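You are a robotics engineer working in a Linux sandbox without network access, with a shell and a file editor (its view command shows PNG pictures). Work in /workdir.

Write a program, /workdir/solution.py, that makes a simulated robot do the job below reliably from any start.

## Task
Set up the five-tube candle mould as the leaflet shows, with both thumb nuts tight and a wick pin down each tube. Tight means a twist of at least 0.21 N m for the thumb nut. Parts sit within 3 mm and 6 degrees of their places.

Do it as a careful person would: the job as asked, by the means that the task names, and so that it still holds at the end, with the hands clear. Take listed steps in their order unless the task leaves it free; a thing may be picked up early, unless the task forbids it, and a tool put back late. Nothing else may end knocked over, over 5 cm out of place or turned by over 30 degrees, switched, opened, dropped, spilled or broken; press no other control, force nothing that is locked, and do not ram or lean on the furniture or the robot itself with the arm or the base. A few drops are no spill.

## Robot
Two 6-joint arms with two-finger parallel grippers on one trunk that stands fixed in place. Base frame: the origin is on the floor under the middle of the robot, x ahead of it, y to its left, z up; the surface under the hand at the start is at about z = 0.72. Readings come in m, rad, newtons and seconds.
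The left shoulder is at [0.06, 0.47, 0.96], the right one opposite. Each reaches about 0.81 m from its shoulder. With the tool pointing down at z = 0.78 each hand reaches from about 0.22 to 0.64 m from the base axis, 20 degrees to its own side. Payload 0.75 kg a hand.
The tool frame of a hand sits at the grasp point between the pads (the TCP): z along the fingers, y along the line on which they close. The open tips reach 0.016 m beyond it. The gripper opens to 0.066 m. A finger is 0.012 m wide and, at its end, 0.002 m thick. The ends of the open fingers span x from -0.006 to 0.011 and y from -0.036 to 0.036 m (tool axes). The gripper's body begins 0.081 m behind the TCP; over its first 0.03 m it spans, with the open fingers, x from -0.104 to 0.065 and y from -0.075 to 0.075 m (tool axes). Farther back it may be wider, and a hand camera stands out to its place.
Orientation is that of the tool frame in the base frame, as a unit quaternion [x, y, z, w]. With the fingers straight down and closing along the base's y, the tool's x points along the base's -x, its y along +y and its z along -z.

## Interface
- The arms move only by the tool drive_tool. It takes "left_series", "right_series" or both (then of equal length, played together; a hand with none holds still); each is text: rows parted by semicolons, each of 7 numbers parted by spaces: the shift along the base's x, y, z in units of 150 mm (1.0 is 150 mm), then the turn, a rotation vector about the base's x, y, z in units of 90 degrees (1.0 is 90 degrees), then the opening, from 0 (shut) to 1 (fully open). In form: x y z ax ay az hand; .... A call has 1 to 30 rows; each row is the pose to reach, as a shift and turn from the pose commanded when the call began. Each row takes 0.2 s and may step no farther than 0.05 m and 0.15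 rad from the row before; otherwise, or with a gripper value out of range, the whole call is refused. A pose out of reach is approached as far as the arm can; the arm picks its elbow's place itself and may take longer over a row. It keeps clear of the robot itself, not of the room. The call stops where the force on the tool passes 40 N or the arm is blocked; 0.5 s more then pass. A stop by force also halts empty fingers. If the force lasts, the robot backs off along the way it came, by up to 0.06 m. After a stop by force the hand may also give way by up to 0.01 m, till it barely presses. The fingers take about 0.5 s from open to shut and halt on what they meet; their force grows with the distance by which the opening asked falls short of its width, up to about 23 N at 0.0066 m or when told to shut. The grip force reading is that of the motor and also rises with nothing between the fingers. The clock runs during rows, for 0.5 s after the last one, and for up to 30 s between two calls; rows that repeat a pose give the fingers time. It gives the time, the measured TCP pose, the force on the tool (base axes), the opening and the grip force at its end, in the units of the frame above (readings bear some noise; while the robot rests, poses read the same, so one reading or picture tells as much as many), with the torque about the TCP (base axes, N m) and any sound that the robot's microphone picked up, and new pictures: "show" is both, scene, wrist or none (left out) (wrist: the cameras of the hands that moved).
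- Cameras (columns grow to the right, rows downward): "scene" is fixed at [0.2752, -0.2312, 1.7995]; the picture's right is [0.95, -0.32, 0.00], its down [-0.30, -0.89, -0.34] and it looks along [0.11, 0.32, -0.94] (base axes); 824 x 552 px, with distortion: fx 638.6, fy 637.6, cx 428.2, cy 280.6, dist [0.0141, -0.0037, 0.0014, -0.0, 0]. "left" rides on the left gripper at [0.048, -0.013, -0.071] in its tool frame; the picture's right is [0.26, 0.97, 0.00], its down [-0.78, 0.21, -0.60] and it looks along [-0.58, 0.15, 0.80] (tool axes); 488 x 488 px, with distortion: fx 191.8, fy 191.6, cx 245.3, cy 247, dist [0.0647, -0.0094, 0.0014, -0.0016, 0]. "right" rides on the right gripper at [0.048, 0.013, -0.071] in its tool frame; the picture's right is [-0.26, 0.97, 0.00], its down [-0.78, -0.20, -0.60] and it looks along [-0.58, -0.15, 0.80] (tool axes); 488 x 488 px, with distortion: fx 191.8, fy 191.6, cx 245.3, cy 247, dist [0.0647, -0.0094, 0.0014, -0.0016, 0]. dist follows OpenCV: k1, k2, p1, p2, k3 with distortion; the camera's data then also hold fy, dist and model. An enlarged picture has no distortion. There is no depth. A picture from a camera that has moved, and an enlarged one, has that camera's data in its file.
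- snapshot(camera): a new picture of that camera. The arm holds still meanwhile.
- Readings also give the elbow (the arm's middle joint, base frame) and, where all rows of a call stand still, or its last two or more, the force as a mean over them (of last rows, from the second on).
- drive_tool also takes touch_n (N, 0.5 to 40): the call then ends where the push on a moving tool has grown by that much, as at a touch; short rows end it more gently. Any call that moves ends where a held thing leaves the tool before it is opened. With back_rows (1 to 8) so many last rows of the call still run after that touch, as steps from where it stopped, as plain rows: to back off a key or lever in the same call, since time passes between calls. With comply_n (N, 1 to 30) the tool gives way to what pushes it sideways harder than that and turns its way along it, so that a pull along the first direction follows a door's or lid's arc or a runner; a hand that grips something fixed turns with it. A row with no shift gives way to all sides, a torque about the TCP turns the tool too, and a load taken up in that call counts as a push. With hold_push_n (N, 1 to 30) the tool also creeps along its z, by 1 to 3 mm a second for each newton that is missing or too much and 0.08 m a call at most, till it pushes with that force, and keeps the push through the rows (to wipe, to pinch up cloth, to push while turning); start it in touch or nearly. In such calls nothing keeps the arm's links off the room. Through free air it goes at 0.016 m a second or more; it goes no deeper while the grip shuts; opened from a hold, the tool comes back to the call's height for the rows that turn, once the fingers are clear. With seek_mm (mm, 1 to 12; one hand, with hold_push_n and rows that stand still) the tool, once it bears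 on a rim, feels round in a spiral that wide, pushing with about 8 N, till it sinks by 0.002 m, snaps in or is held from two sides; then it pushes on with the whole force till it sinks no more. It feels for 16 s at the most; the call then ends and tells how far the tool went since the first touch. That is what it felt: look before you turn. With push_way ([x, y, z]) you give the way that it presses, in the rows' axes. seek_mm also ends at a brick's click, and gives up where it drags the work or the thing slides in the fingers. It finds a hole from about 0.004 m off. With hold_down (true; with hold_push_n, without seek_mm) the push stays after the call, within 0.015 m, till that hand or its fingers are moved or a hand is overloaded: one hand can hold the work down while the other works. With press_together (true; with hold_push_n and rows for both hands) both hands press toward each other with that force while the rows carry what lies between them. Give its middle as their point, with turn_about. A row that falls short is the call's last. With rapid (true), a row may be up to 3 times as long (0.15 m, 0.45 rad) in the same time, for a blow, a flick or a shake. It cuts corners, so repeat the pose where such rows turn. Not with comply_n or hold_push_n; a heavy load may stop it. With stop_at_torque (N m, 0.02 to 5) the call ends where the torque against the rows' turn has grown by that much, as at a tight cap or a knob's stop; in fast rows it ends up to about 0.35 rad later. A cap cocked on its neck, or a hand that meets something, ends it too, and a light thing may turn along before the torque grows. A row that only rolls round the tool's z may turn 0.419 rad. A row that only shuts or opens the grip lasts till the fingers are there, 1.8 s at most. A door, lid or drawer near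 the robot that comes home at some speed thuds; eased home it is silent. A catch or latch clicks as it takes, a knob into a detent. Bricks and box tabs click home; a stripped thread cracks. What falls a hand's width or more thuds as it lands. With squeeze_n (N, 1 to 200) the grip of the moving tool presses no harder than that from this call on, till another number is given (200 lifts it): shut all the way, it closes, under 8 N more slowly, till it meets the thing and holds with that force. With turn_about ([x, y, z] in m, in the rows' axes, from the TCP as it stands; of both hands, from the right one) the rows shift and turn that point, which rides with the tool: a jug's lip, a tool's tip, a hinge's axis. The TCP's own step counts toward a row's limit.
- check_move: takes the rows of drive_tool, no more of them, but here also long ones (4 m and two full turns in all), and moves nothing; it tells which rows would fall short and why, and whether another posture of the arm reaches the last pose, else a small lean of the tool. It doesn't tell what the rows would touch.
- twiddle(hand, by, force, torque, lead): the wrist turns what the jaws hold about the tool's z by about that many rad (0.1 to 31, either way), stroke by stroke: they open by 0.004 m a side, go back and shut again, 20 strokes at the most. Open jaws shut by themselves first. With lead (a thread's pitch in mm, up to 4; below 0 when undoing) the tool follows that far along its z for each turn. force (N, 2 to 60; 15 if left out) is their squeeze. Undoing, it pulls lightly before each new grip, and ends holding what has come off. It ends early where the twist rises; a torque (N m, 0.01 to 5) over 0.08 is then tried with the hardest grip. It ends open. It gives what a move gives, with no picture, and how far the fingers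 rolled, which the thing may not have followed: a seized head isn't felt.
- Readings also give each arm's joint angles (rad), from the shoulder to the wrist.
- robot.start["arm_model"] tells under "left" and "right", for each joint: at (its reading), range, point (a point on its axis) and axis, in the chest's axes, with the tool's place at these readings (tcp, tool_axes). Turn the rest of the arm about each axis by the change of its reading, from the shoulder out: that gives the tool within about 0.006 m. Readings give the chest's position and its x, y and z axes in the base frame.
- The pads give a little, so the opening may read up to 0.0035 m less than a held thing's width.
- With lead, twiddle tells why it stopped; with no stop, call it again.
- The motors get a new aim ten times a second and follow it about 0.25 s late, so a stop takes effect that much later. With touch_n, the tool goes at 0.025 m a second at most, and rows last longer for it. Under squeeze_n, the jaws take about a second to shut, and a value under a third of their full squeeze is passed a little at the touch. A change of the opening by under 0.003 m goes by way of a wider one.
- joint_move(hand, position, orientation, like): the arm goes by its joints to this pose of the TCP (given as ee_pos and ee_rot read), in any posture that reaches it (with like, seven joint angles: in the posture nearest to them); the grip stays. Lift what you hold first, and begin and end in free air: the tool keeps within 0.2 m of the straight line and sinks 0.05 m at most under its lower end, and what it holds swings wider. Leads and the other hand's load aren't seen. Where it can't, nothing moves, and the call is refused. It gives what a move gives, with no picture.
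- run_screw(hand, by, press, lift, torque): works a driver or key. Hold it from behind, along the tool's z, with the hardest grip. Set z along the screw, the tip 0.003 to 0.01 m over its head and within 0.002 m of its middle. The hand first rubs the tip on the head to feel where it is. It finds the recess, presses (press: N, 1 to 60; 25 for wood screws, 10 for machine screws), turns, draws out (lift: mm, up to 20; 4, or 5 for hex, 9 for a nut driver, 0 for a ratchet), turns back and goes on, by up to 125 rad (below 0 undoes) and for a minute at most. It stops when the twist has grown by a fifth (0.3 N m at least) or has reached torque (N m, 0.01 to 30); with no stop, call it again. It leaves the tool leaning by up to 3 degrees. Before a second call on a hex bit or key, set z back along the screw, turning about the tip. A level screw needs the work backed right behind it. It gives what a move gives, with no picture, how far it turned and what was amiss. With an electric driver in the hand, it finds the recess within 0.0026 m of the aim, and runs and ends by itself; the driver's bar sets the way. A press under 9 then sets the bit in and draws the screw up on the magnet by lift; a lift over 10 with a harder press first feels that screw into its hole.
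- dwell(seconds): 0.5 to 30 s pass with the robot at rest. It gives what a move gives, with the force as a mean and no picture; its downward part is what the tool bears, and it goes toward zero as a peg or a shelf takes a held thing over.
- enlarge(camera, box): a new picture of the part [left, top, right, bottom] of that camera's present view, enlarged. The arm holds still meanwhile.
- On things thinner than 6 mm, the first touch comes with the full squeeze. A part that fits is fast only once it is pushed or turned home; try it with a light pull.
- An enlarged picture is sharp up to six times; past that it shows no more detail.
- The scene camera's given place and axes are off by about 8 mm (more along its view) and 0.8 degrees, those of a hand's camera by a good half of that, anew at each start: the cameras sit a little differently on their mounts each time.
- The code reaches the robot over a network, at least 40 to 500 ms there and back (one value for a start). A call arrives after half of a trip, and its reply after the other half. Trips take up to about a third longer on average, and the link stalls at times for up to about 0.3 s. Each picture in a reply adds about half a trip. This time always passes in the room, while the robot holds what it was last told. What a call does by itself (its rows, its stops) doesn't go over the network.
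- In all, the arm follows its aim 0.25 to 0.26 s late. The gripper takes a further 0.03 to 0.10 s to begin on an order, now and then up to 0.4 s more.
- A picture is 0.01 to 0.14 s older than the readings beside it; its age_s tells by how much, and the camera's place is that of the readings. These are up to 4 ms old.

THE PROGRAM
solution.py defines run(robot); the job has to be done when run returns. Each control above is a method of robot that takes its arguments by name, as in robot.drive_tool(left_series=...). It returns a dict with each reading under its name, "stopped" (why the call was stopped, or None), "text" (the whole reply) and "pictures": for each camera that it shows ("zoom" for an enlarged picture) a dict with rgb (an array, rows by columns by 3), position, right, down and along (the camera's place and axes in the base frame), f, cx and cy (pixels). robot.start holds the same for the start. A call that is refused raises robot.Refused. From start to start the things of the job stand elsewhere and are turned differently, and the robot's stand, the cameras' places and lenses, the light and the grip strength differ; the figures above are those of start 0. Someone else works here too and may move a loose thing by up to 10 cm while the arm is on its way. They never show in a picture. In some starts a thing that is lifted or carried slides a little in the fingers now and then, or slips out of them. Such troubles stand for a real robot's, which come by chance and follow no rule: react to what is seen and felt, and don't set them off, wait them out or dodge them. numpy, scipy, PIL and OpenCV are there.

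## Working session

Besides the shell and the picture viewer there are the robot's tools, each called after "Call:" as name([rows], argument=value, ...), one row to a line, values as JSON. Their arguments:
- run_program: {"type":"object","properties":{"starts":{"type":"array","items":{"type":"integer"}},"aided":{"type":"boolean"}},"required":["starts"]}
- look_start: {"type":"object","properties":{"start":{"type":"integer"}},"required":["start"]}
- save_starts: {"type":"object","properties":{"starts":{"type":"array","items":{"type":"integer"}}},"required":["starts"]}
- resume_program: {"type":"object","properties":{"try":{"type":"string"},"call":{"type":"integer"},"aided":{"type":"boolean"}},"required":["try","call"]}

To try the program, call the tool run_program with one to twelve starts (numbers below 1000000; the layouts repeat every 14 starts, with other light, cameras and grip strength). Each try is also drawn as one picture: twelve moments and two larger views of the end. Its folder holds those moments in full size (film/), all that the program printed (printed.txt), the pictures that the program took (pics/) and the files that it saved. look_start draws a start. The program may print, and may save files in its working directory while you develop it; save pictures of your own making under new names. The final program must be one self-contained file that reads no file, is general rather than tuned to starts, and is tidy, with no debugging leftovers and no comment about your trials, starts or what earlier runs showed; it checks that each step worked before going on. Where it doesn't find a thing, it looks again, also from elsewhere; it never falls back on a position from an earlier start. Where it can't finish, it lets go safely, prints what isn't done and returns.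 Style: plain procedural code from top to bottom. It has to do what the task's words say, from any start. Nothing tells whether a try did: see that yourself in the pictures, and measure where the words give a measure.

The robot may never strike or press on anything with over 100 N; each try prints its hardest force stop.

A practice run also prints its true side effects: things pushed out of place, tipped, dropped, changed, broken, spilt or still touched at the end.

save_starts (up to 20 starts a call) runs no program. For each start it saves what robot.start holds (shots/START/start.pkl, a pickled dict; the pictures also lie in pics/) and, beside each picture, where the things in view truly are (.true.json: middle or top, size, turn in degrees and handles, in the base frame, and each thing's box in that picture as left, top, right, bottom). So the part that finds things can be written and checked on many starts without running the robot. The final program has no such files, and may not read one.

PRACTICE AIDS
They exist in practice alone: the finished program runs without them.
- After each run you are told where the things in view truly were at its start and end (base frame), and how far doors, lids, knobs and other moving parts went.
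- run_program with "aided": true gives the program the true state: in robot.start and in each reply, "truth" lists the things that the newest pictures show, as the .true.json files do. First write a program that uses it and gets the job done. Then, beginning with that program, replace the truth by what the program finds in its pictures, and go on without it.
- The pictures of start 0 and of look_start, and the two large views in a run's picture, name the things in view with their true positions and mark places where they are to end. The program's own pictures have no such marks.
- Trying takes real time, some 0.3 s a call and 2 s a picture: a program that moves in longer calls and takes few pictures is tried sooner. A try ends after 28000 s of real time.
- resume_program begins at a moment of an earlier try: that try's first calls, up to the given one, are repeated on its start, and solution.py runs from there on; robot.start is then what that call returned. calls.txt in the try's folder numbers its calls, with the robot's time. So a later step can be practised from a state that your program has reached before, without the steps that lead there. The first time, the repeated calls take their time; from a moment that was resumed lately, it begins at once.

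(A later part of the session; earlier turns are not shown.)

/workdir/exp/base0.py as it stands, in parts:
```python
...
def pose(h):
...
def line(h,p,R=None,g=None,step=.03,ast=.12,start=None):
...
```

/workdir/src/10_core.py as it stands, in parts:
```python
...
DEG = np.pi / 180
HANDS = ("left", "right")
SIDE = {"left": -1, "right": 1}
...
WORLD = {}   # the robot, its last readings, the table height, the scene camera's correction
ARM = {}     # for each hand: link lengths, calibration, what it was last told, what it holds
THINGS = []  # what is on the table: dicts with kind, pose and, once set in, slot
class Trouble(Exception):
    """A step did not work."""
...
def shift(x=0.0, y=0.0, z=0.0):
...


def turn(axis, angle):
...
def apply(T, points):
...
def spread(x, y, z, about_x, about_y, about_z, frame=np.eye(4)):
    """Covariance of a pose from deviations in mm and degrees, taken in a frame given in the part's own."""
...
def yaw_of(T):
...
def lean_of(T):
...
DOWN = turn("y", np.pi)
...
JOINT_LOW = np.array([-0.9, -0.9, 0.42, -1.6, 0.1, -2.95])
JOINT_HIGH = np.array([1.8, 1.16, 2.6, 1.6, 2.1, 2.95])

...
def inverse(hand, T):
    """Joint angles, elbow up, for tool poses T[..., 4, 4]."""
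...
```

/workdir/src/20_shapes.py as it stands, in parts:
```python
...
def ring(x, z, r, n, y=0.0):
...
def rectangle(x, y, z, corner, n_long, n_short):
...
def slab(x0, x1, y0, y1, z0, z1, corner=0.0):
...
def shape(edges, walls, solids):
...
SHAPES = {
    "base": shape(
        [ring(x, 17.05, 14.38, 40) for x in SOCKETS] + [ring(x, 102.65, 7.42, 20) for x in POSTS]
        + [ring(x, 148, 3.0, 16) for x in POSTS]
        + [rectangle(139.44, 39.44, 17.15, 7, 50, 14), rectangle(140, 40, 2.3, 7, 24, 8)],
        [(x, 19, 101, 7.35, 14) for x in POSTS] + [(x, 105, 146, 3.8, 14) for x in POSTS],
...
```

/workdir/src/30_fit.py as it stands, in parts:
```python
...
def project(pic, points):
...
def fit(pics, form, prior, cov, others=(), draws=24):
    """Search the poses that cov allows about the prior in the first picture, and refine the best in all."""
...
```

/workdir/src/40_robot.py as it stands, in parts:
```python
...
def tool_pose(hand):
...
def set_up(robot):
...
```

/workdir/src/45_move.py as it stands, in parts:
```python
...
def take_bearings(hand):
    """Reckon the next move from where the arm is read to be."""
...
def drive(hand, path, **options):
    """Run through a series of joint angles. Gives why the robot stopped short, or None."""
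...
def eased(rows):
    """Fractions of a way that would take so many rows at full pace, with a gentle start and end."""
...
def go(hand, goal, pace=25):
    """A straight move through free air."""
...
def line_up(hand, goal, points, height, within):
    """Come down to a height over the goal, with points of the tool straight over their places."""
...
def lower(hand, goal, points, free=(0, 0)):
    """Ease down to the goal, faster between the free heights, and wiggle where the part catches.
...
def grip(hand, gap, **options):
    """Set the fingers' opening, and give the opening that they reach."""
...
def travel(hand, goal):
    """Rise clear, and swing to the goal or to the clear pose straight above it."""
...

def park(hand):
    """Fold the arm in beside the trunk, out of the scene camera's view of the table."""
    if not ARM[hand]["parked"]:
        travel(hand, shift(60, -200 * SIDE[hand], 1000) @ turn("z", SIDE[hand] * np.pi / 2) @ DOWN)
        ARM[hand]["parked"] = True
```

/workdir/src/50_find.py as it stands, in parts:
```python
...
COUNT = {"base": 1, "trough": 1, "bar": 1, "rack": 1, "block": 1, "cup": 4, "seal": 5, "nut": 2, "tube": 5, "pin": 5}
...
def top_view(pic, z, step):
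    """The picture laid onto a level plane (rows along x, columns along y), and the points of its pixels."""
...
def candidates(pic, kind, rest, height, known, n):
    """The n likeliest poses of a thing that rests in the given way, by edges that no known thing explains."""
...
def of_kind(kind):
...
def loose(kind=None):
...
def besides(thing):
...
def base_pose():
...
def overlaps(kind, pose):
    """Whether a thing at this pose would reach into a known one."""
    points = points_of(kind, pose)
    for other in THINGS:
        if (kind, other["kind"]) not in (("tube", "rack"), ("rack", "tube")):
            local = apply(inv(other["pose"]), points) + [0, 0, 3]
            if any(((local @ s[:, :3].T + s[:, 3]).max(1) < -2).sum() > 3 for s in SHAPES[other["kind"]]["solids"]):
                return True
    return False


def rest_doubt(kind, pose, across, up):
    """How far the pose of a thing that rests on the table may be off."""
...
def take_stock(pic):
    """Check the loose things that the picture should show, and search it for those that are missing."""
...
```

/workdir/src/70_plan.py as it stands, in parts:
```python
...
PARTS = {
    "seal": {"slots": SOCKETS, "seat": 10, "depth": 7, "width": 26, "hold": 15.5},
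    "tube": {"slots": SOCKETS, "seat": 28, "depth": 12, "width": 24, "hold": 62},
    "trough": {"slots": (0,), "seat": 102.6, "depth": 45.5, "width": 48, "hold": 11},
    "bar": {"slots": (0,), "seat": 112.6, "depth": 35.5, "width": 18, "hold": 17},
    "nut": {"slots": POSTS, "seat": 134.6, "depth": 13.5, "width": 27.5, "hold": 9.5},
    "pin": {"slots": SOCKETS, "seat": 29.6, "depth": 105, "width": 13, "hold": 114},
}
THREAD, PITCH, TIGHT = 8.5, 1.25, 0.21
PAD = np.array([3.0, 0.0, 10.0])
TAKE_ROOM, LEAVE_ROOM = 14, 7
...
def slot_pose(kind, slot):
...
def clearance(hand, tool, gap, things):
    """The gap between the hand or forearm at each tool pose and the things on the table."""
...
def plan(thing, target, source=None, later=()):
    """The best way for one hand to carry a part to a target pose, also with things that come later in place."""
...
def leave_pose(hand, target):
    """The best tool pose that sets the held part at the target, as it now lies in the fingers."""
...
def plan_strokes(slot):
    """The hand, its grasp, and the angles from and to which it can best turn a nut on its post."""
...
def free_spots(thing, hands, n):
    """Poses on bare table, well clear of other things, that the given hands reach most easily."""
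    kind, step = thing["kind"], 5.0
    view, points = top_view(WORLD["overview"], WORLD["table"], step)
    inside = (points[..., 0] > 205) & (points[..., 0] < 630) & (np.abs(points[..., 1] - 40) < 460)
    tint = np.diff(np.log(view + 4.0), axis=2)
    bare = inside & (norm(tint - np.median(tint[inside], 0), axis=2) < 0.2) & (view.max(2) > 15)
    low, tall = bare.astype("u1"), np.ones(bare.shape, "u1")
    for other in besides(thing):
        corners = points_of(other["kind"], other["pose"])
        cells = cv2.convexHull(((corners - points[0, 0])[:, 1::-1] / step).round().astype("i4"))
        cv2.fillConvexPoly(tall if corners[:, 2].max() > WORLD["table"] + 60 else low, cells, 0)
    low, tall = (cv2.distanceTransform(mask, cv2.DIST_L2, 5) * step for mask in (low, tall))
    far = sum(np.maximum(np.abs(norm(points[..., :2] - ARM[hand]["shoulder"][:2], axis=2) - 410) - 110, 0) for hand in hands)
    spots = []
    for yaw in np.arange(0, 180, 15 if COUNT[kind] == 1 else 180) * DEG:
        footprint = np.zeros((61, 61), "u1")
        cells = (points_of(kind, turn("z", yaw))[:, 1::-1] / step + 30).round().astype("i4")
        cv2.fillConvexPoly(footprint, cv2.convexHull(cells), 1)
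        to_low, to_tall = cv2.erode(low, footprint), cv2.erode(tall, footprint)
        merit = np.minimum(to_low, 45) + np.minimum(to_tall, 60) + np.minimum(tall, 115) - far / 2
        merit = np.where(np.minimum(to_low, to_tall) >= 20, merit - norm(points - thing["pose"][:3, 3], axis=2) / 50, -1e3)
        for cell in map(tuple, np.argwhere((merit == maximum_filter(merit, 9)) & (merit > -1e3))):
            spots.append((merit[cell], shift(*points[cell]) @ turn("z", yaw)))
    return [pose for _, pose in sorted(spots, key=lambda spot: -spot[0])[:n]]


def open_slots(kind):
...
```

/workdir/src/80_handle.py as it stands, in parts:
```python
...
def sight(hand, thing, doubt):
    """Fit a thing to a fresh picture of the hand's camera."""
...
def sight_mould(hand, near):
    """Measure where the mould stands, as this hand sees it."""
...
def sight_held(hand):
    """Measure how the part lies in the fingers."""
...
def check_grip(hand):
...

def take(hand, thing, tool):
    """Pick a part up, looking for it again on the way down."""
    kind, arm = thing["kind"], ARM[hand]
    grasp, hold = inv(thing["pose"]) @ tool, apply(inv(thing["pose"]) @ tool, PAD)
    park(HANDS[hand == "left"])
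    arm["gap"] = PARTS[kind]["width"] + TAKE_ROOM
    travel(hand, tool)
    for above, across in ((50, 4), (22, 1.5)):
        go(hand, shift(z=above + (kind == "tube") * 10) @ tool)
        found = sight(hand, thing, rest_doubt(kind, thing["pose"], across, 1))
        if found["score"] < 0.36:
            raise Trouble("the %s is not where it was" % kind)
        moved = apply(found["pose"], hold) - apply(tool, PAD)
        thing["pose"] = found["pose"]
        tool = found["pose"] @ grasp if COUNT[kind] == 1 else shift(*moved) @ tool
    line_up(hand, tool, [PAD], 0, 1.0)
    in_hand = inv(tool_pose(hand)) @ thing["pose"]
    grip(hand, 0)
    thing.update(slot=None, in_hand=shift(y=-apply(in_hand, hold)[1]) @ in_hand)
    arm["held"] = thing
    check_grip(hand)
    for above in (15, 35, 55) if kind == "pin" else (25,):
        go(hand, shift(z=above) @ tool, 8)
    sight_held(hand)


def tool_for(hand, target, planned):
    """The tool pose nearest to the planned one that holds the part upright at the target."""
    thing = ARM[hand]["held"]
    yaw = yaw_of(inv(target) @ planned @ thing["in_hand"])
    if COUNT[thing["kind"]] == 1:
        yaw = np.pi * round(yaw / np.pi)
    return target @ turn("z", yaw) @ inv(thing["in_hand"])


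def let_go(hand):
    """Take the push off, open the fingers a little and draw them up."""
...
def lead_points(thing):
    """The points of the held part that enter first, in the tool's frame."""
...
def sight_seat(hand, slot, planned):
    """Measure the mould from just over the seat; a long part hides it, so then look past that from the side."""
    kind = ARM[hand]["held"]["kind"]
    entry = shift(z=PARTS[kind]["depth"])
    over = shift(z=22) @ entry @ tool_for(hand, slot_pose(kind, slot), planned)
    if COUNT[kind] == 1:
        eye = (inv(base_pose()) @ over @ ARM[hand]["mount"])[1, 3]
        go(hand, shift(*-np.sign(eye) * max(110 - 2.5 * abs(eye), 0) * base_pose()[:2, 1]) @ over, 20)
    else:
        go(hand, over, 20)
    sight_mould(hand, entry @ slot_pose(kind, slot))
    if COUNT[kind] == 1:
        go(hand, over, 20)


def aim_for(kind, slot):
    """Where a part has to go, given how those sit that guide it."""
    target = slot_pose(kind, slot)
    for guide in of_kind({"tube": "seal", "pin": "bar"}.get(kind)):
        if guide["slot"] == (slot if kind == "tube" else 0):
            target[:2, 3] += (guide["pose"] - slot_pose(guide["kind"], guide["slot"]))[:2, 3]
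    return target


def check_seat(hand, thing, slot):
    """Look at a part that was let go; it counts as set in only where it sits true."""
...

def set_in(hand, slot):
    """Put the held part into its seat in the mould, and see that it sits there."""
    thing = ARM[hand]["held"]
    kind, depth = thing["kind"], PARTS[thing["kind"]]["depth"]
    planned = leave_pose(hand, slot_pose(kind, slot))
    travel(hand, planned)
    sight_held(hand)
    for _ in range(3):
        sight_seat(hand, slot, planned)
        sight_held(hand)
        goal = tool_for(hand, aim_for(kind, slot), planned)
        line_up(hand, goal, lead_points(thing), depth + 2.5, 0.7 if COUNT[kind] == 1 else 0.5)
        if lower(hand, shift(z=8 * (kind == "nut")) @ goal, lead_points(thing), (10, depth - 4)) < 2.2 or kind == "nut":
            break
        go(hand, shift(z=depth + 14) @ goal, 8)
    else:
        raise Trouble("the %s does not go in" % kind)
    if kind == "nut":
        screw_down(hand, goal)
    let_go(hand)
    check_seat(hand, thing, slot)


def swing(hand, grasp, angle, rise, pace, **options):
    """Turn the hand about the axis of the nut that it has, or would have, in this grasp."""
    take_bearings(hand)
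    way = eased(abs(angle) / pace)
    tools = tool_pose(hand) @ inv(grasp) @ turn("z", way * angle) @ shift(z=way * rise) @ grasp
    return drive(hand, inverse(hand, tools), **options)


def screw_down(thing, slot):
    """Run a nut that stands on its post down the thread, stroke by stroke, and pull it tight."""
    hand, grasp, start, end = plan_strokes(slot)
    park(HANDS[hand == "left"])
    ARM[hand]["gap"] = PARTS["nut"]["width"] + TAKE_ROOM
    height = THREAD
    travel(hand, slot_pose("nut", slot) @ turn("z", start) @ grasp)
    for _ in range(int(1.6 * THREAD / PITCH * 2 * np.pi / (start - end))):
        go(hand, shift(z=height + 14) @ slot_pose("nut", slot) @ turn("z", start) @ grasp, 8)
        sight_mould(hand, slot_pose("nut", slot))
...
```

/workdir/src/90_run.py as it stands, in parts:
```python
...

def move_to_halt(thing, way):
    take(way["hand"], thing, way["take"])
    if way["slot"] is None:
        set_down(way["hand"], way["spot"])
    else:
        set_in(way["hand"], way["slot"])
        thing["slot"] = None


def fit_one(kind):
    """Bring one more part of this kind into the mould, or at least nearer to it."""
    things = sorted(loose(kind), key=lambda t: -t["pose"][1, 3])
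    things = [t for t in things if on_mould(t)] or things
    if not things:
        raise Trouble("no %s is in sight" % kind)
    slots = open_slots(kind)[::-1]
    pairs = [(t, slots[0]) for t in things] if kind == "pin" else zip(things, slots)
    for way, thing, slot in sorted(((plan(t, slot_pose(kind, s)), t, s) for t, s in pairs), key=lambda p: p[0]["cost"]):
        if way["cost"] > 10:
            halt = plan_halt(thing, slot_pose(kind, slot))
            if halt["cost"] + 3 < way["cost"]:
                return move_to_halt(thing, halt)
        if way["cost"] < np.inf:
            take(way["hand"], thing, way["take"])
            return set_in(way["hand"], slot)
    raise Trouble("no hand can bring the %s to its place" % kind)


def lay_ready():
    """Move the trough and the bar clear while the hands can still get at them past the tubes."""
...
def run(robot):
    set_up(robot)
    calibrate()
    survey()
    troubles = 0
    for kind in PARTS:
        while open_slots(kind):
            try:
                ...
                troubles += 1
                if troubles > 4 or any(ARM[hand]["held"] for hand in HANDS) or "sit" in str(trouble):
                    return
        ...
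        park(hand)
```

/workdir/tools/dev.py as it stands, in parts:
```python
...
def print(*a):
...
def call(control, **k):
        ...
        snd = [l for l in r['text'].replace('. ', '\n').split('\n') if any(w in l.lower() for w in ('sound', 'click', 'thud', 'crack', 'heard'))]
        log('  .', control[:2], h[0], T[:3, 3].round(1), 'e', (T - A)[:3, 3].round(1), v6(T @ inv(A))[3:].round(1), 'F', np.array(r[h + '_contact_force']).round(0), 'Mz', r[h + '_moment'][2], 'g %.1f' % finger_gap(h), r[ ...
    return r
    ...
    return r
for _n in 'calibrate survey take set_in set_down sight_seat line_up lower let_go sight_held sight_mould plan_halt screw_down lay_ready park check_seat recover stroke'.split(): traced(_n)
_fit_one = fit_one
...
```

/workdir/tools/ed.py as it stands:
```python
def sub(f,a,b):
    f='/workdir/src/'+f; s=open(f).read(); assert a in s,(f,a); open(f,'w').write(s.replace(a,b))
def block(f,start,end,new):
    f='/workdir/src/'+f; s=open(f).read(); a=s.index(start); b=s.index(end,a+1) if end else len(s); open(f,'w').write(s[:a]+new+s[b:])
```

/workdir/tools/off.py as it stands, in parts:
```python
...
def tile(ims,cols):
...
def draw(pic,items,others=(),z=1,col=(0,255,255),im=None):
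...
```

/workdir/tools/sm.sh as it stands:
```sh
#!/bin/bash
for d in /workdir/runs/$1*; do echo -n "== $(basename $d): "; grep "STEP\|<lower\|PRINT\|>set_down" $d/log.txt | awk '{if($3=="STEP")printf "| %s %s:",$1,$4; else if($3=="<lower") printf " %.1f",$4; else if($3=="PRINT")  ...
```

```bash
cd /workdir
python3 - <<'E'
exec(open('tools/ed.py').read())
sub('50_find.py','''if (kind, other["kind"]) not in (("tube", "rack"), ("rack", "tube")):''','''if {kind, other["kind"]} not in ({"tube", "rack"}, {"pin", "block"}):''')
E
cat > /tmp/a.py <<'E'
exec(open('tools/off.py').read())
import types
M=pickle.load(open('v/mos.pkl','rb')); ST=pickle.load(open('shots/0/start.pkl','rb'))
C=pickle.load(open('v/things.pkl','rb'))
print(list(M)); ims=[]
for s in list(M)[:6]:
    set_up(types.SimpleNamespace(start=ST)); pic,tr=M[s]
    tb=[t for t in tr if t['name']=='mould base'][0]
    B=fit([pic],SHAPES['base'],candidates(pic,'base',np.eye(4),16,[],1)[0],spread(5,5,12,1,1,1.5))['pose']
    y=tb['yaw']*DEG; y+=np.pi*round((yaw_of(B)-y)/np.pi); U=shift(tb['centre'][0]*1000,tb['centre'][1]*1000,720)@turn('z',y); pic['pose']=U@inv(B)@pic['pose']
    THINGS.append(dict(kind='base',pose=U,slot=0,seat=np.eye(4))); t0=time.time(); take_stock(pic)
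    print(s,{k:len(of_kind(k)) for k in COUNT if len(of_kind(k))!=COUNT[k]},time.time()-t0,[ (t['size'],t['foot_top_z']) for t in tr if 'rack' in t['name']])
    b=of_kind('block')[0]; c=project(pic,b['pose'][:3,3]+[0,0,60]).astype(int)
    im=draw(pic,[(SHAPES[t['kind']],t['pose']) for t in of_kind('block')+of_kind('pin')],z=2)
    ims.append(cv2.getRectSubPix(im,(480,480),(float(2*c[0]),float(2*c[1]))))
    print([ (inv(b['pose'])@t['pose'])[:3,3].round(1).tolist() for t in of_kind('pin')])
cv2.imwrite('v/a.jpg',tile(ims,3))
E
python3 /tmp/a.py
```

```text
[3, 6, 9, 14, 15, 16, 18, 19, 21, 22, 24, 25, 26, 27]
3 {'cup': 2} 8.936011552810669 []
[[-50.1, -25.4, 4.7], [-25.5, 24.5, 4.9], [-0.5, -25.7, 5.0], [24.4, 24.7, 4.4], [49.5, -25.8, 4.7]]
6 {'cup': 3} 9.402761936187744 []
[[-0.1, -26.2, 4.8], [-50.2, -26.3, 4.6], [50.1, -25.8, 4.5], [-25.4, 23.3, 4.4], [24.5, 23.3, 4.4]]
9 {'cup': 0} 8.732158899307251 []
[[-49.6, -25.1, 4.1], [0.6, -25.1, 4.1], [25.5, 25.0, 4.3], [-24.6, 25.0, 4.1], [50.6, -25.1, 4.4]]
14 {} 9.31760025024414 []
[[-49.1, -25.3, 3.3], [1.0, -25.4, 3.4], [-24.5, 24.8, 3.8], [25.8, 24.8, 3.9], [50.9, -25.4, 3.7]]
15 {'cup': 3} 9.518821954727173 []
[[50.3, -25.7, 3.4], [0.3, -26.1, 3.6], [-49.7, -26.2, 3.5], [-24.7, 24.1, 3.4], [25.3, 23.9, 3.4]]
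16 {'cup': 0} 8.718413829803467 []
[[50.5, -26.4, 4.8], [-49.4, -26.7, 4.7], [0.5, -26.5, 4.7], [25.5, 23.9, 4.4], [-24.5, 23.7, 4.4]]
```

View /workdir/v/a.jpg

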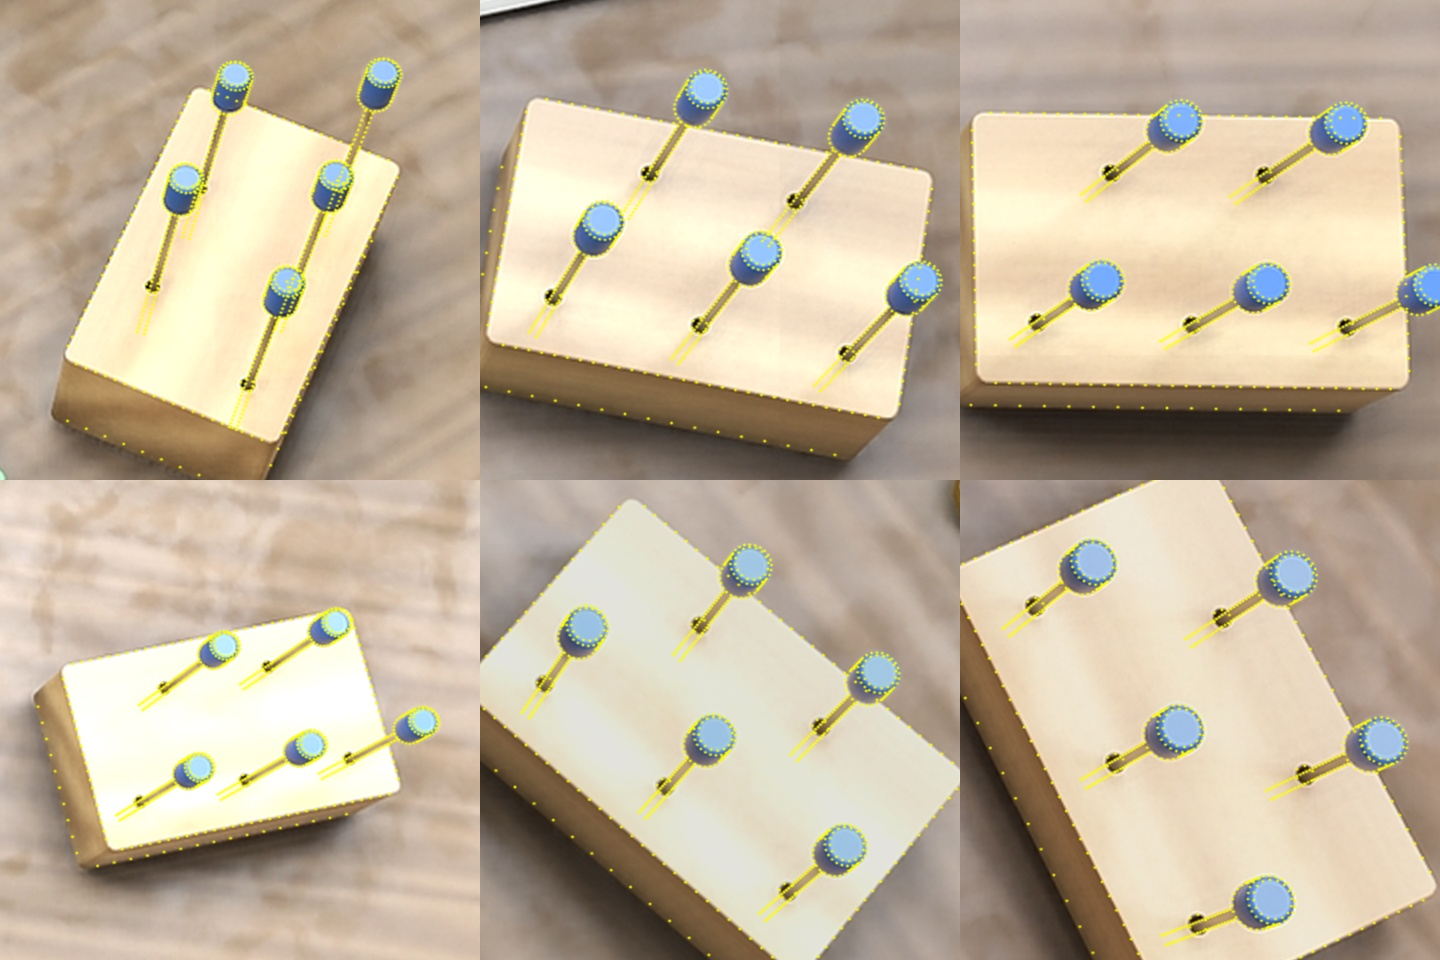

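```bash
cd /workdir && cat > /tmp/a.py <<'E'
exec(open('tools/off.py').read())
import types
M=pickle.load(open('v/mos.pkl','rb')); ST=pickle.load(open('shots/0/start.pkl','rb'))
print(ST['arm_model']['left']['range'],ST['arm_model']['right']['range'])
set_up(types.SimpleNamespace(start=ST)); print({k:v for k,v in ARM['left'].items() if k in('upper','fore','hand','crook','shoulder')})
for s in list(M)[:5]:
    set_up(types.SimpleNamespace(start=ST)); pic,tr=M[s]
    tb=[t for t in tr if t['name']=='mould base'][0]
    B=fit([pic],SHAPES['base'],candidates(pic,'base',np.eye(4),16,[],1)[0],spread(5,5,12,1,1,1.5))['pose']
    y=tb['yaw']*DEG; y+=np.pi*round((yaw_of(B)-y)/np.pi); U=shift(tb['centre'][0]*1000,tb['centre'][1]*1000,720)@turn('z',y); pic['pose']=U@inv(B)@pic['pose']
    T=candidates(pic,'block',np.eye(4),50,[],3)
    for h in (46,50):
        sh=shape([ring(25 * i, h, 2.6, 6, 25 * (-1) ** (i + 1)) for i in range(-2, 3)]+ [rectangle(70, 45, h, 4, 30, 20), rectangle(70, 45, 0.4, 4, 16, 10)],[],[slab(-70, 70, -45, 45, 0, h, 2)])
        f=max((fit([pic],sh,t,spread(3,3,3,.1,.1,1.5)) for t in T),key=lambda f:f['score']); print(s,h,round(f['score'],3),f['pose'][:3,3])
E
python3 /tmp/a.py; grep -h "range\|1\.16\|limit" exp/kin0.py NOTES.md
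```

```text
[[-3.05433, 3.05433], [-1.81514, 1.22173], [0.0, 0.0], [0.03491, 3.10669], [-3.05433, 3.05433], [-1.8326, 2.19911], [-3.05433, 3.05433]] [[-3.05433, 3.05433], [-1.81514, 1.22173], [0.0, 0.0], [0.03491, 3.10669], [-3.05433, 3.05433], [-1.8326, 2.19911], [-3.05433, 3.05433]]
{'shoulder': array([ 60., 470., 960.]), 'upper': np.float64(305.8583495672465), 'fore': np.float64(300.0242823506124), 'hand': np.float64(199.7409822745448), 'crook': np.float64(0.19600833997595807)}
3 46 0.694 [ 546.09 -284.22  718.52]
3 50 0.72 [ 545.41 -283.37  716.33]
6 46 0.721 [ 583.27 -202.91  718.98]
6 50 0.756 [ 583.07 -202.71  715.85]
9 46 0.711 [ 434.44 -362.2   719.44]
9 50 0.748 [ 434.32 -361.89  716.66]
14 46 0.795 [ 562.42 -170.86  720.37]
14 50 0.807 [ 562.15 -170.44  717.75]
15 46 0.737 [ 478.97 -157.34  720.06]
15 50 0.768 [ 478.62 -157.42  717.45]
        ps=[fk(h,q0+(q-q0)*i/n) for i in range(n+1)]
```

```bash
cd /workdir && grep -B12 -A3 "PRINT" runs/013_start4/log.txt | grep -v "  \. " | sed 's/  */ /g' | cut -c1-120 | head -40; grep "PRINT\|>take" runs/013_start7/log.txt | head -8;  grep "PRINT\|>take" runs/011_start7/log.txt | head -8; cat runs/013_start7/calls.txt | head -5; tools/sm.sh 013
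```

```text
 510 877.9 fit f115 score 0.56 n 75 d [ 0. 0. 0.3 0.4 -0.5 -0.2]
 510 877.9 >line_up right [404.3 -5.8 873.5]/15 [[ 0.71 -0.08 18.48]] 16.00 0.50
 513 882.9 >lower right [404.3 -5.8 881.5]/15 [[ 0.71 -0.08 18.48]] (10 9.50)
 516 887.3 <lower 0.74
 516 887.3 >screw_down right [404.3 -5.8 873.5]/15
 517 920.4 PRINT t: 920.4
left_ee_pos: [0.0533, 0.2016, 1.0009]
left_ee_rot: [0.715, 0.699, -0.023, -0.014]
left_contact_force: [-0.7, -0.7, -0.3]
--
left_finger_gap: 0.0254
left_finger_force: 0.1
left_joint angles: [1.557, -0.284, 0.0, 2.07, 0.054, 1.344, -0.051]
left_elbow: [0.0603, 0.4951, 1.2679]
right_ee_pos: [0.395, -0.0153, 0.8672]
right_ee_rot: [0.897, 0.424, -0.033, -0.117]
right_contact_force: [-0.7, -0.8, 0.2]
right_mean force: [0.49, 0.9, 0.48]
right_moment: [-0.21, -0.15, -0.06]
right_finger_gap: 0.026
right_finger_force: 15.1
rig
 517 920.4 PRINT z over goal -2.4019352190420022
 517 920.4 >let_go right
 520 924.2 >check_seat right nut@[392. -8. 853.] -120
 521 924.2 fit f116 score 0.08 n 72 d [-0.8 -0.1 -0. 0. -0.1 0.2]
 522 924.2 fit f117 score 0.33 n 76 d [-0.5 -2.5 1.2 12.1 -2.5 2.7]
 522 924.2 PRINT Trouble: the nut does not sit in its place
 522 924.2 CAL left [ 0.96 0. 0.09 -3.1 0.15 2.99] [-0.21 1.4 -1.09 -0.39 -0.12 -0.43]
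 522 924.2 CAL right [-0.37 -0.28 0.06 1.73 -0.26 -1.02] [-4.32 1.59 -2.12 0.21 -0.08 0.19]
 522 924.2 THING base 0 [341.5 102.9 721.3 0. 0. 119.9] [0. 0. 0. 0. 0. 0.]
  59  121.5 >take left seal@[474. 287. 720.] [476.3 286.8 746.3]/6
  90  182.4 >take left seal@[314. 250. 720.] [317.8 246.8 745.1]/12
 120  230.1 >take right seal@[347. 104. 720.] [346.6 103.  746.4]/24
 157  291.2 >take left seal@[244. 138. 720.] [245.4 139.1 746.5]/24
 192  345.9 >take left seal@[273. 332. 720.] [280.4 329.8 743.9]/30
 228  400.9   >take right bar@[614. -60. 720.] [609.6 -62.  747.3]/36
 233  420.6 PRINT Trouble: the bar is not where it was
 244  429.1   >take right bar@[ 622. -152.  720.] [ 620.3 -159.6  745.7]/29
  59  115.2 >take left seal@[475. 287. 720.] [476.7 286.5 745.8]/6
  96  180.3 >take left seal@[314. 250. 720.] [314.4 249.9 746.2]/18
 127  231.6 >take right seal@[347. 104. 720.] [346.1  98.1 744.7]/18
 160  288.4 >take left seal@[245. 138. 720.] [245.7 139.  746.6]/24
 190  331.1 >take left seal@[274. 332. 720.] [273.9 332.2 746.4]/18
 267  437.6   >take right bar@[614. -61. 720.] [609.8 -62.3 746.8]/36
 295  488.0 >take left tube@[563. 379. 720.] [566.3 378.2 792. ]/0
 323  532.2 >take left tube@[614. 326. 720.] [614.9 326.  793. ]/12
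1 4.3 s drive_tool
2 8.6 s drive_tool
3 8.8 s snapshot
4 9.2 s enlarge
5 9.5 s enlarge
== 013_start24: | 54 seal: -0.6| 85 seal: -1.0| 118 seal: -0.4| 154 seal: -0.8| 190 seal: !| 200 seal: !| 207 seal: !| 214 seal: !| 221 seal: !
== 013_start4: | 58 seal: -1.5| 92 seal: -0.8| 126 seal: -1.5| 155 seal: -1.0| 185 seal: -0.8| 218 tube: -0.6| 253 tube: -0.8| 289 tube: -0.1| 321 tube: 0.5| 363 tube: -0.7| 392 trough: -0.6| 429 bar: (down) -0.6| 458 bar: -0.3| 492 nut: 0.7 ! ! !
== 013_start7: | 59 seal: -0.3| 90 seal: 0.0| 120 seal: -1.4| 157 seal: 0.2| 192 seal: 1.7 ! (down) -1.1| 269 tube: -0.7| 300 tube: -0.2| 335 tube: 0.2| 373 tube: 0.3| 403 tube: 0.4| 435 trough: 0.6| 471 bar: 0.2| 505 nut: -0.2 ! ! !
== 013_start9: | 60 seal: -0.5| 100 seal: -0.4| 132 seal: 0.3| 166 seal: 0.7| 199 seal: (down) -0.5| 225 seal: -1.6| 263 tube: 0.1| 294 tube: 0.7| 324 tube: -0.7| 358 tube: -0.2| 394 tube: 0.5| 434 trough: 0.5| 475 bar: 5.5 !
```

```bash
cd /workdir && python3 - <<'E'
exec(open('tools/ed.py').read())
sub('10_core.py','1.8, 1.16, 2.6','1.8, 1.21, 2.6')
block('45_move.py','def park(hand):',None,'''def park(hand):
    """Fold the arm in, out of the scene camera's way; a loaded hand stays over the table."""
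    if not ARM[hand]["parked"]:
        if ARM[hand]["held"]:
            travel(hand, shift(280, -400 * SIDE[hand], 950) @ DOWN)
        else:
            travel(hand, shift(60, -200 * SIDE[hand], 1000) @ turn("z", SIDE[hand] * np.pi / 2) @ DOWN)
        ARM[hand]["parked"] = True


''')
block('80_handle.py','def take(hand','def tool_for','''def seize(hand, thing, tool):
    """Shut the fingers on a part, looking for it again on the way down. Gives the tool's pose."""
    kind, arm = thing["kind"], ARM[hand]
    grasp, hold = inv(thing["pose"]) @ tool, apply(inv(thing["pose"]) @ tool, PAD)
    park(HANDS[hand == "left"])
    arm["gap"] = PARTS[kind]["width"] + TAKE_ROOM
    travel(hand, tool)
    for above, across in ((50, 4), (22, 1.5)):
        go(hand, shift(z=above + (kind == "tube") * 10) @ tool)
        found = sight(hand, thing, rest_doubt(kind, thing["pose"], across, 1))
        if found["score"] < 0.36:
            raise Trouble("the %s is not where it was" % kind)
        moved = apply(found["pose"], hold) - apply(tool, PAD)
        thing["pose"] = found["pose"]
        tool = found["pose"] @ grasp if COUNT[kind] == 1 else shift(*moved) @ tool
    line_up(hand, tool, [PAD], 0, 1.0)
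    in_hand = inv(tool_pose(hand)) @ thing["pose"]
    grip(hand, 0)
    thing.update(slot=None, in_hand=shift(y=-apply(in_hand, hold)[1]) @ in_hand)
    arm["held"] = thing
    check_grip(hand)
    return tool


def take(hand, thing, tool):
    tool = seize(hand, thing, tool)
    for above in (15, 35, 55) if thing["kind"] == "pin" else (25,):
        go(hand, shift(z=above) @ tool, 8)
    sight_held(hand)


''')
block('80_handle.py','def set_in(hand',None,'''def set_in(hand, slot):
    """Put the held part into its seat in the mould; once it has entered, it is not pulled up again."""
    thing = ARM[hand]["held"]
    kind, depth = thing["kind"], PARTS[thing["kind"]]["depth"]
    planned = leave_pose(hand, slot_pose(kind, slot))
    travel(hand, planned)
    sight_held(hand)
    for _ in range(3):
        sight_seat(hand, slot, planned)
        sight_held(hand)
        goal = tool_for(hand, aim_for(kind, slot), planned)
        line_up(hand, goal, lead_points(thing), depth + 2.5, 0.7 if COUNT[kind] == 1 else 0.5)
        if lower(hand, goal, lead_points(thing), (10, depth - 4)) < max(2.2, depth - 9):
            let_go(hand)
            return screw_down(thing, slot) if kind == "nut" else check_seat(hand, thing, slot)
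        go(hand, shift(z=depth + 14) @ goal, 8)
    raise Trouble("the %s does not go in" % kind)


def push_home(thing, slot):
    """Take a fresh hold of a part that has stuck on its way in, and ease it down."""
    way = plan(thing, slot_pose(thing["kind"], slot))
    if way["cost"] == np.inf:
        raise Trouble("no hand gets at the %s" % thing["kind"])
    hand = way["hand"]
    seize(hand, thing, way["take"])
    goal = shift(z=(slot_pose(thing["kind"], slot) - thing["pose"])[2, 3]) @ tool_pose(hand)
    lower(hand, goal, lead_points(thing))
    let_go(hand)
    check_seat(hand, thing, slot)


def swing(hand, grasp, angle, rise, pace, **options):
    """Turn the hand about the axis of the nut that it has, or would have, in this grasp."""
    take_bearings(hand)
    way = eased(abs(angle) / pace)
    tools = tool_pose(hand) @ inv(grasp) @ turn("z", way * angle) @ shift(z=way * rise) @ grasp
    return drive(hand, inverse(hand, tools), **options)


def screw_down(thing, slot):
    """Run a nut that stands on its post down the thread, till a fresh grip twice meets the full twist."""
    hand, grasp, start, end = plan_strokes(slot)
    park(HANDS[hand == "left"])
    ARM[hand]["gap"] = PARTS["nut"]["width"] + TAKE_ROOM
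    height, stops = (thing["pose"] - slot_pose("nut", slot))[2, 3], 0
    travel(hand, slot_pose("nut", slot) @ turn("z", start) @ grasp)
    for _ in range(10 + int(1.5 * THREAD / PITCH * 2 * np.pi / (start - end))):
        go(hand, shift(z=height + 14) @ slot_pose("nut", slot) @ turn("z", start) @ grasp, 8)
        sight_mould(hand, slot_pose("nut", slot))
        thing["pose"] = shift(z=height) @ slot_pose("nut", slot)
        found = sight(hand, thing, spread(0.5, 0.5, 2, 0.7, 0.7, 10))
        if found["score"] < 0.36:
            raise Trouble("the nut is not on its post")
        height = (found["pose"] - slot_pose("nut", slot))[2, 3]
        if stops >= 2 and height < 1.5:
            return check_seat(hand, thing, slot)
        if stops >= 5:
            raise Trouble("the nut binds on its thread")
        line_up(hand, shift(z=height) @ slot_pose("nut", slot) @ turn("z", start) @ grasp, [PAD], 0.5, 0.7)
        grip(hand, 0)
        go(hand, shift(z=-1.5) @ tool_pose(hand))
        angle, pace = (0.55, 0.02) if stops else (1.9, 0.07) if height < 2 else (np.inf, 0.11)
        angle = min(angle, start - end)
        advance = PITCH * angle / (2 * np.pi)
        stopped = swing(hand, grasp, -angle, -advance, pace, stop_at_torque=1.35 * TIGHT)
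        stops = stops + 1 if "torque" in str(stopped) else 0
        height -= advance
        grip(hand, PARTS["nut"]["width"] + TAKE_ROOM)
        turned = start - yaw_of(inv(base_pose()) @ tool_pose(hand) @ inv(grasp))
        swing(hand, grasp, (turned + 0.5) % (2 * np.pi) - 0.5, 14, 0.13)
    raise Trouble("the nut does not get tight")


''')
sub('70_plan.py','"seat": 134.6, "depth": 13.5','"seat": 134.6, "depth": 5.5')
sub('70_plan.py','THREAD, PITCH, TIGHT = 8.5,','THREAD, PITCH, TIGHT = 8.0,')
sub('80_handle.py','''    """Where a part has to go, given how those sit that guide it."""
    target = slot_pose(kind, slot)
''','''    """Where a part has to be let go, given how those sit that guide it."""
    target = shift(z=THREAD * (kind == "nut")) @ slot_pose(kind, slot)
''')
sub('80_handle.py','''    entry = shift(z=PARTS[kind]["depth"])
    over = shift(z=22) @ entry @ tool_for(hand, slot_pose(kind, slot), planned)
''','''    entry = shift(z=PARTS[kind]["depth"]) @ aim_for(kind, slot)
    over = shift(z=22) @ tool_for(hand, entry, planned)
''')
sub('80_handle.py','sight_mould(hand, entry @ slot_pose(kind, slot))','sight_mould(hand, entry)')
sub('90_run.py','''    slots = open_slots(kind)[::-1]
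''','''    slots = open_slots(kind)[::-1]
    for slot in slots:
        if kind not in ("seal", "pin") and has_entered(things[0], slot):
            return screw_down(things[0], slot) if kind == "nut" else push_home(things[0], slot)
''')
sub('90_run.py','''def move_to_halt''','''def has_entered(thing, slot):
    off = inv(aim_for(thing["kind"], slot)) @ thing["pose"]
    return norm(off[:2, 3]) < 4 and -12 < off[2, 3] < PARTS[thing["kind"]]["depth"] - 2 and lean_of(off) < 8 * DEG


def move_to_halt''')
sub('90_run.py','''if troubles > 4 or any(ARM[hand]["held"] for hand in HANDS) or "sit" in str(trouble):''','''if troubles > 4 or any(ARM[hand]["held"] for hand in HANDS):''')
E
sed -i "s/'g %.1f' % finger_gap(h), r\['stopped'\]/'g %.1f' % finger_gap(h), 'f %.0f' % r[h + '_finger_force'], r['stopped']/; s/check_seat recover stroke/check_seat push_home plan_strokes free_hand look_around/" tools/dev.py
cat > tools/t_plan.py <<'E'
# offline dry run of the planning of the whole job: t_plan.py seed [layouts]
exec(open('tools/off.py').read())
import types,copy
cv2.setNumThreads(1)
M=pickle.load(open('v/mos.pkl','rb')); ST=pickle.load(open('shots/0/start.pkl','rb'))
C=pickle.load(open('v/things.pkl','rb')) if os.path.exists('v/things.pkl') else {}
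for s in M:
    set_up(types.SimpleNamespace(start=ST)); pic,tr=M[s]
    if s not in C:
        tb=[t for t in tr if t['name']=='mould base'][0]
        B=fit([pic],SHAPES['base'],candidates(pic,'base',np.eye(4),16,[],1)[0],spread(5,5,12,1,1,1.5))['pose']
        y=tb['yaw']*DEG; y+=np.pi*round((yaw_of(B)-y)/np.pi); U=shift(tb['centre'][0]*1000,tb['centre'][1]*1000,720)@turn('z',y); pic['pose']=U@inv(B)@pic['pose']
        THINGS.append(dict(kind='base',pose=U,slot=0,seat=np.eye(4))); take_stock(pic); C[s]=(list(THINGS),pic['pose']); pic.pop('smooth')
        e=[min(norm(t['pose'][:2,3]-np.array(u['centre'][:2])*1000) for t in THINGS) for u in tr]
        print(s,{k:len(of_kind(k)) for k in COUNT if len(of_kind(k))!=COUNT[k]},'max err %.1f'%max(e))
        pickle.dump(C,open('v/things.pkl','wb'))
def take(hand,thing,tool):
    thing['in_hand']=inv(tool)@thing['pose']; ARM[hand]['held']=thing
    print(' %s%.0f'%(hand[0],lean_of(tool@DOWN)/DEG),end='')
    print('/%.0f'%clearance(hand,tool[None],PARTS[thing['kind']]['width']+TAKE_ROOM,besides(thing))[0],end='')
def put(hand,T):
    th=ARM[hand]['held']; tool=leave_pose(hand,T); th['pose']=tool@th['in_hand']; ARM[hand]['held']=None
    print('/%.0f'%clearance(hand,tool[None],PARTS[th['kind']]['width']+LEAVE_ROOM,besides(th))[0],end=''); return th
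def set_in(hand,slot):
    th=put(hand,slot_pose(ARM[hand]['held']['kind'],slot)); th.update(slot=slot,seat=inv(base_pose())@th['pose'])
    if th['kind']=='nut':
        h,g,a,b=plan_strokes(slot); print('[%s tilt %.0f span %.0f]'%(h[0],lean_of(g@DOWN)/DEG,(a-b)/DEG),end='')
    if th['kind']=='pin': print('@%d'%slot,end='')
def set_down(hand,spot): put(hand,spot); print('v(%.0f,%.0f)'%tuple(spot[:2,3]),end='')
seed=int(sys.argv[1])
for s in C:
    if sys.argv[2:] and str(s%14) not in sys.argv[2:]: continue
    set_up(types.SimpleNamespace(start=ST)); rng=np.random.default_rng(seed*100+s)
    for h in HANDS: ARM[h]['offset']=rng.normal(size=6)*np.array([.8,.4,.4,2.5,1.5,2])*DEG*(seed>0)
    THINGS[:]=copy.deepcopy(C[s][0]); WORLD['overview']=dict(M[s][0],pose=C[s][1]); print('L%d'%(s%14),end=':'); t0=time.time()
    for kind in PARTS:
        print(' |',kind,end='')
        try:
            if kind=='tube': lay_ready()
            for n in range(14):
                if open_slots(kind): fit_one(kind)
        except Trouble as e: print(' !!',e,end='')
        for t,slot in zip(loose(kind),open_slots(kind)): print(' XX',t['pose'][:2,3].round(),end=''); t.update(pose=slot_pose(kind,slot),slot=slot)
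        for h in HANDS: ARM[h]['held']=None
    print(' t %.0f'%(time.time()-t0),flush=True)
E
rm v/things.pkl; python3 tools/t_plan.py 0
```

```text
3 {'cup': 2} max err 2.3
6 {'cup': 3} max err 3.6
9 {'cup': 0} max err 2.1
14 {} max err 1.4
15 {'cup': 3} max err 2.7
16 {'cup': 0} max err 4.8
18 {'cup': 2} max err 1.9
19 {} max err 1.6
21 {'cup': 0} max err 1.3
22 {'cup': 2} max err 3.5
24 {} max err 4.7
25 {'cup': 2} max err 1.7
26 {} max err 3.0
27 {} max err 3.5
L3: | seal l12/20/2 l18/9/2 l30/9/2 l30/15/2 r18/3/20v(285,-200) r24/16/2 | tube r6/20/10 l12/20/9 l24/20/20 l30/20/7 l42/20/6 | trough r29/8/13 | bar r36/10/10v(365,-350) r7/20/4 | nut r24/11/8[r tilt 0 span 280] l18/20/8[l tilt 0 span 280] | pin r31/16/2@80 r24/17/2@40 r18/13/4@0 r12/20/5@-40 r0/20/3@-80 t 28
L6: | seal l0/14/2 l0/17/2 l6/15/2 l24/12/2 l24/13/2 | tube l0/20/20 l0/20/9 l12/20/20 r18/16/9 l24/20/9 | trough l28/4/15 | bar !! no hand can bring the bar to its place XX [644.  68.] | nut l0/10/8[l tilt 0 span 280] r6/11/8[r tilt 0 span 280] | pin r54/20/3@80 r48/15/3@40 r43/12/3@0 r31/12/2@-40 r25/20/2@-80 t 34
L9: | seal l18/18/2 l24/10/2 l24/20/2 l24/11/2 l36/10/2 | tube l0/20/12 l12/14/7 r12/20/9 l18/20/6 l30/15/8 | trough r7/20/16 | bar r8/20/4 | nut r0/20/8[r tilt 0 span 280] r12/13/8[l tilt 0 span 280] | pin r17/16/4@80 r1/17/3@40 r1/18/3@0 r1/15/3@-40 r1/20/3@-80 t 11
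L0: | seal l0/20/2 l6/20/2 l12/9/2 l24/10/2 l24/16/2 | tube l36/4/8v(280,30) l38/6/6v(435,400) l6/18/17 l12/20/7 l24/20/15 l30/20/9 l42/20/6 | trough l7/10/16 | bar l14/20/4 | nut l18/20/8[l tilt 0 span 280] r24/13/7[r tilt 30 span 110] | pin r43/20/3@-40 l30/6/6@80 r60/15/2@40 r54/20/2@0 r42/18/3@-40 r37/20/3@-80 t 18
L1: | seal l0/20/2 l0/20/2 l0/20/2 l24/10/2 l24/8/2 | tube l29/10/10v(360,280) l0/20/20 l0/20/10 l0/20/9 l6/18/9 l18/20/8 | trough l14/20/16 | bar l0/20/4 | nut r24/9/8[r tilt 0 span 280] r30/3/7[l tilt 0 span 280] | pin r31/12/2@80 r25/20/2@40 r12/12/2@0 r1/20/3@-40 r12/20/5@-80 t 23
L2: | seal l0/11/2 l6/20/2 l18/20/2 l24/16/2 l24/20/2 | tube l0/15/20 l0/20/10 l0/20/9 l18/13/19 l30/20/7 | trough l0/9/16 | bar l21/20/3 | nut l12/15/8[l tilt 0 span 280] r30/12/5[l tilt 0 span 280] | pin l60/20/5@80 r43/9/2@-80 l0/5/3@40 r60/20/3@0 r48/11/2@-40 r43/20/2@-80 t 17
L4: | seal l0/9/2 l0/20/2 l18/20/2 l18/20/2 l24/9/2 | tube l0/20/20 l0/20/16 l0/20/17 l0/20/10 l0/20/12 | trough l21/17/15 | bar l31/12/11v(405,260) l0/20/4 | nut r12/20/8[r tilt 0 span 280] l30/12/8[l tilt 0 span 280] | pin r42/12/3@80 r36/11/3@40 r30/20/3@0 r25/20/4@-40 r25/20/5@-80 t 35
L5: | seal l6/20/2 l18/18/2 l30/15/2 l6/10/15v(395,45) r24/12/2 l6/9/15v(395,45) r24/12/2 | tube l42/1/2v(305,240) l31/11/11v(360,215) l6/20/10 l12/20/7 l24/20/9 r30/20/11 l30/20/7 | trough l21/9/16 | bar l21/20/4 | nut r6/9/8[r tilt 0 span 280] !! no hand can bring the nut to its place XX [ 662. -118.] | pin r1/13/3@80 r7/15/3@40 r13/16/5@0 r12/20/5@-40 r19/20/5@-80 t 38
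L7: | seal l6/12/3 l12/19/2 l36/10/2 r24/6/2 l18/9/1 | tube r31/9/12v(360,-355) l0/20/17 l12/20/6 l18/20/11 l30/20/8 r36/20/9 | trough r28/15/16 | bar r0/20/4 | nut r18/13/8[r tilt 0 span 280] r18/9/8[l tilt 0 span 280] | pin r1/14/3@80 r1/14/3@40 r0/15/3@0 r1/20/3@-40 r1/20/3@-80 t 20
L8: | seal l6/20/2 l12/20/2 r18/9/1 l18/18/2 l24/16/2 | tube r35/3/9v(325,-195) r6/20/10 l0/20/10 l18/20/20 l30/20/8 l42/20/20v(575,440) l12/20/7 | trough r21/17/15 | bar !! no hand can bring the bar to its place XX [623. -28.] | nut r0/20/8[r tilt 0 span 280] r36/7/5[l tilt 0 span 280] | pin r43/9/3@80 r31/10/2@40 r25/10/2@0 r19/20/2@-40 r19/20/5@-80 t 24
L10: | seal l0/16/2 l0/16/2 l24/12/2 l24/16/2 l42/5/2 | tube l32/8/8v(290,245) l0/20/18 l0/20/8 l0/20/9 l6/20/9 l36/20/6 | trough l14/16/16 | bar l0/17/4 | nut r0/9/8[r tilt 0 span 280] r18/10/4v(245,15) l18/4/8[l tilt 0 span 280] | pin r48/20/3@80 r37/9/2@40 r30/19/2@0 r19/16/2@-40 r7/20/3@-80 t 28
L11: | seal l18/13/2 l18/20/2 l24/20/2 l30/15/2 !! no hand can bring the seal to its place XX [629.  50.] | tube l12/20/9 l18/17/8 l30/12/7 l42/8/8 l42/20/7 | trough r7/20/17 | bar r21/20/4 | nut r6/12/8[r tilt 0 span 280] r30/12/6[l tilt 0 span 280] | pin r31/16/2@80 r25/20/2@40 r17/14/4@0 r7/19/3@-40 r1/20/3@-80 t 14
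L12: | seal l0/20/2 l6/12/2 l12/18/2 l24/16/2 l24/12/2 | tube l28/2/7v(360,270) l0/20/9 l0/20/16 l12/11/10 l18/10/9 r18/17/9 | trough l7/20/15 | bar l38/6/6v(360,330) l7/20/4 | nut r6/20/8[r tilt 0 span 280] l24/12/8[l tilt 0 span 280] | pin r54/20/3@80 r49/20/3@40 r37/14/2@0 r31/19/2@-40 r25/20/4@-80 t 37
L13: | seal l0/15/2 l18/19/2 l24/16/2 l24/10/2 l24/2/2 | tube l29/7/10v(360,465) l0/20/18 l6/20/20 l12/20/9 l12/20/9 l36/20/9 | trough l14/13/16 | bar l0/20/4 | nut l0/20/8[l tilt 0 span 280] r6/20/8[r tilt 12 span 150] | pin r25/13/2@-80 l18/5/5@80 r54/12/2@40 r42/10/3@0 r37/20/2@-40 r25/20/2@-80 t 33
```

```bash
cd /workdir && cat > tools/top.py <<'E'
exec(open('tools/off.py').read())
M=pickle.load(open('v/mos.pkl','rb')); C=pickle.load(open('v/things.pkl','rb')); ims=[]
for L in sys.argv[1:]:
    s=[k for k in M if k%14==int(L)][0]; pic=dict(M[s][0],pose=C[s][1])
    v,p=top_view(pic,725,1.5); v=np.ascontiguousarray(v[::-1,::-1,::-1])
    for x in range(200,900,100):
        r=int((880-x)/1.5); cv2.line(v,(0,r),(12,r),(0,255,255)); cv2.putText(v,str(x),(14,r+4),0,.4,(0,255,255))
    for y in range(-500,700,100):
        c=int((680-y)/1.5); cv2.line(v,(c,0),(c,12),(0,255,255)); cv2.putText(v,str(y),(c-12,24),0,.4,(0,255,255))
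    cv2.putText(v,'L'+L,(60,70),0,1,(255,0,255),2); ims.append(v)
cv2.imwrite('v/a.jpg',tile(ims,2))
E
python3 tools/top.py 6 8 5 11 12 0
```

```text
(no output)
```

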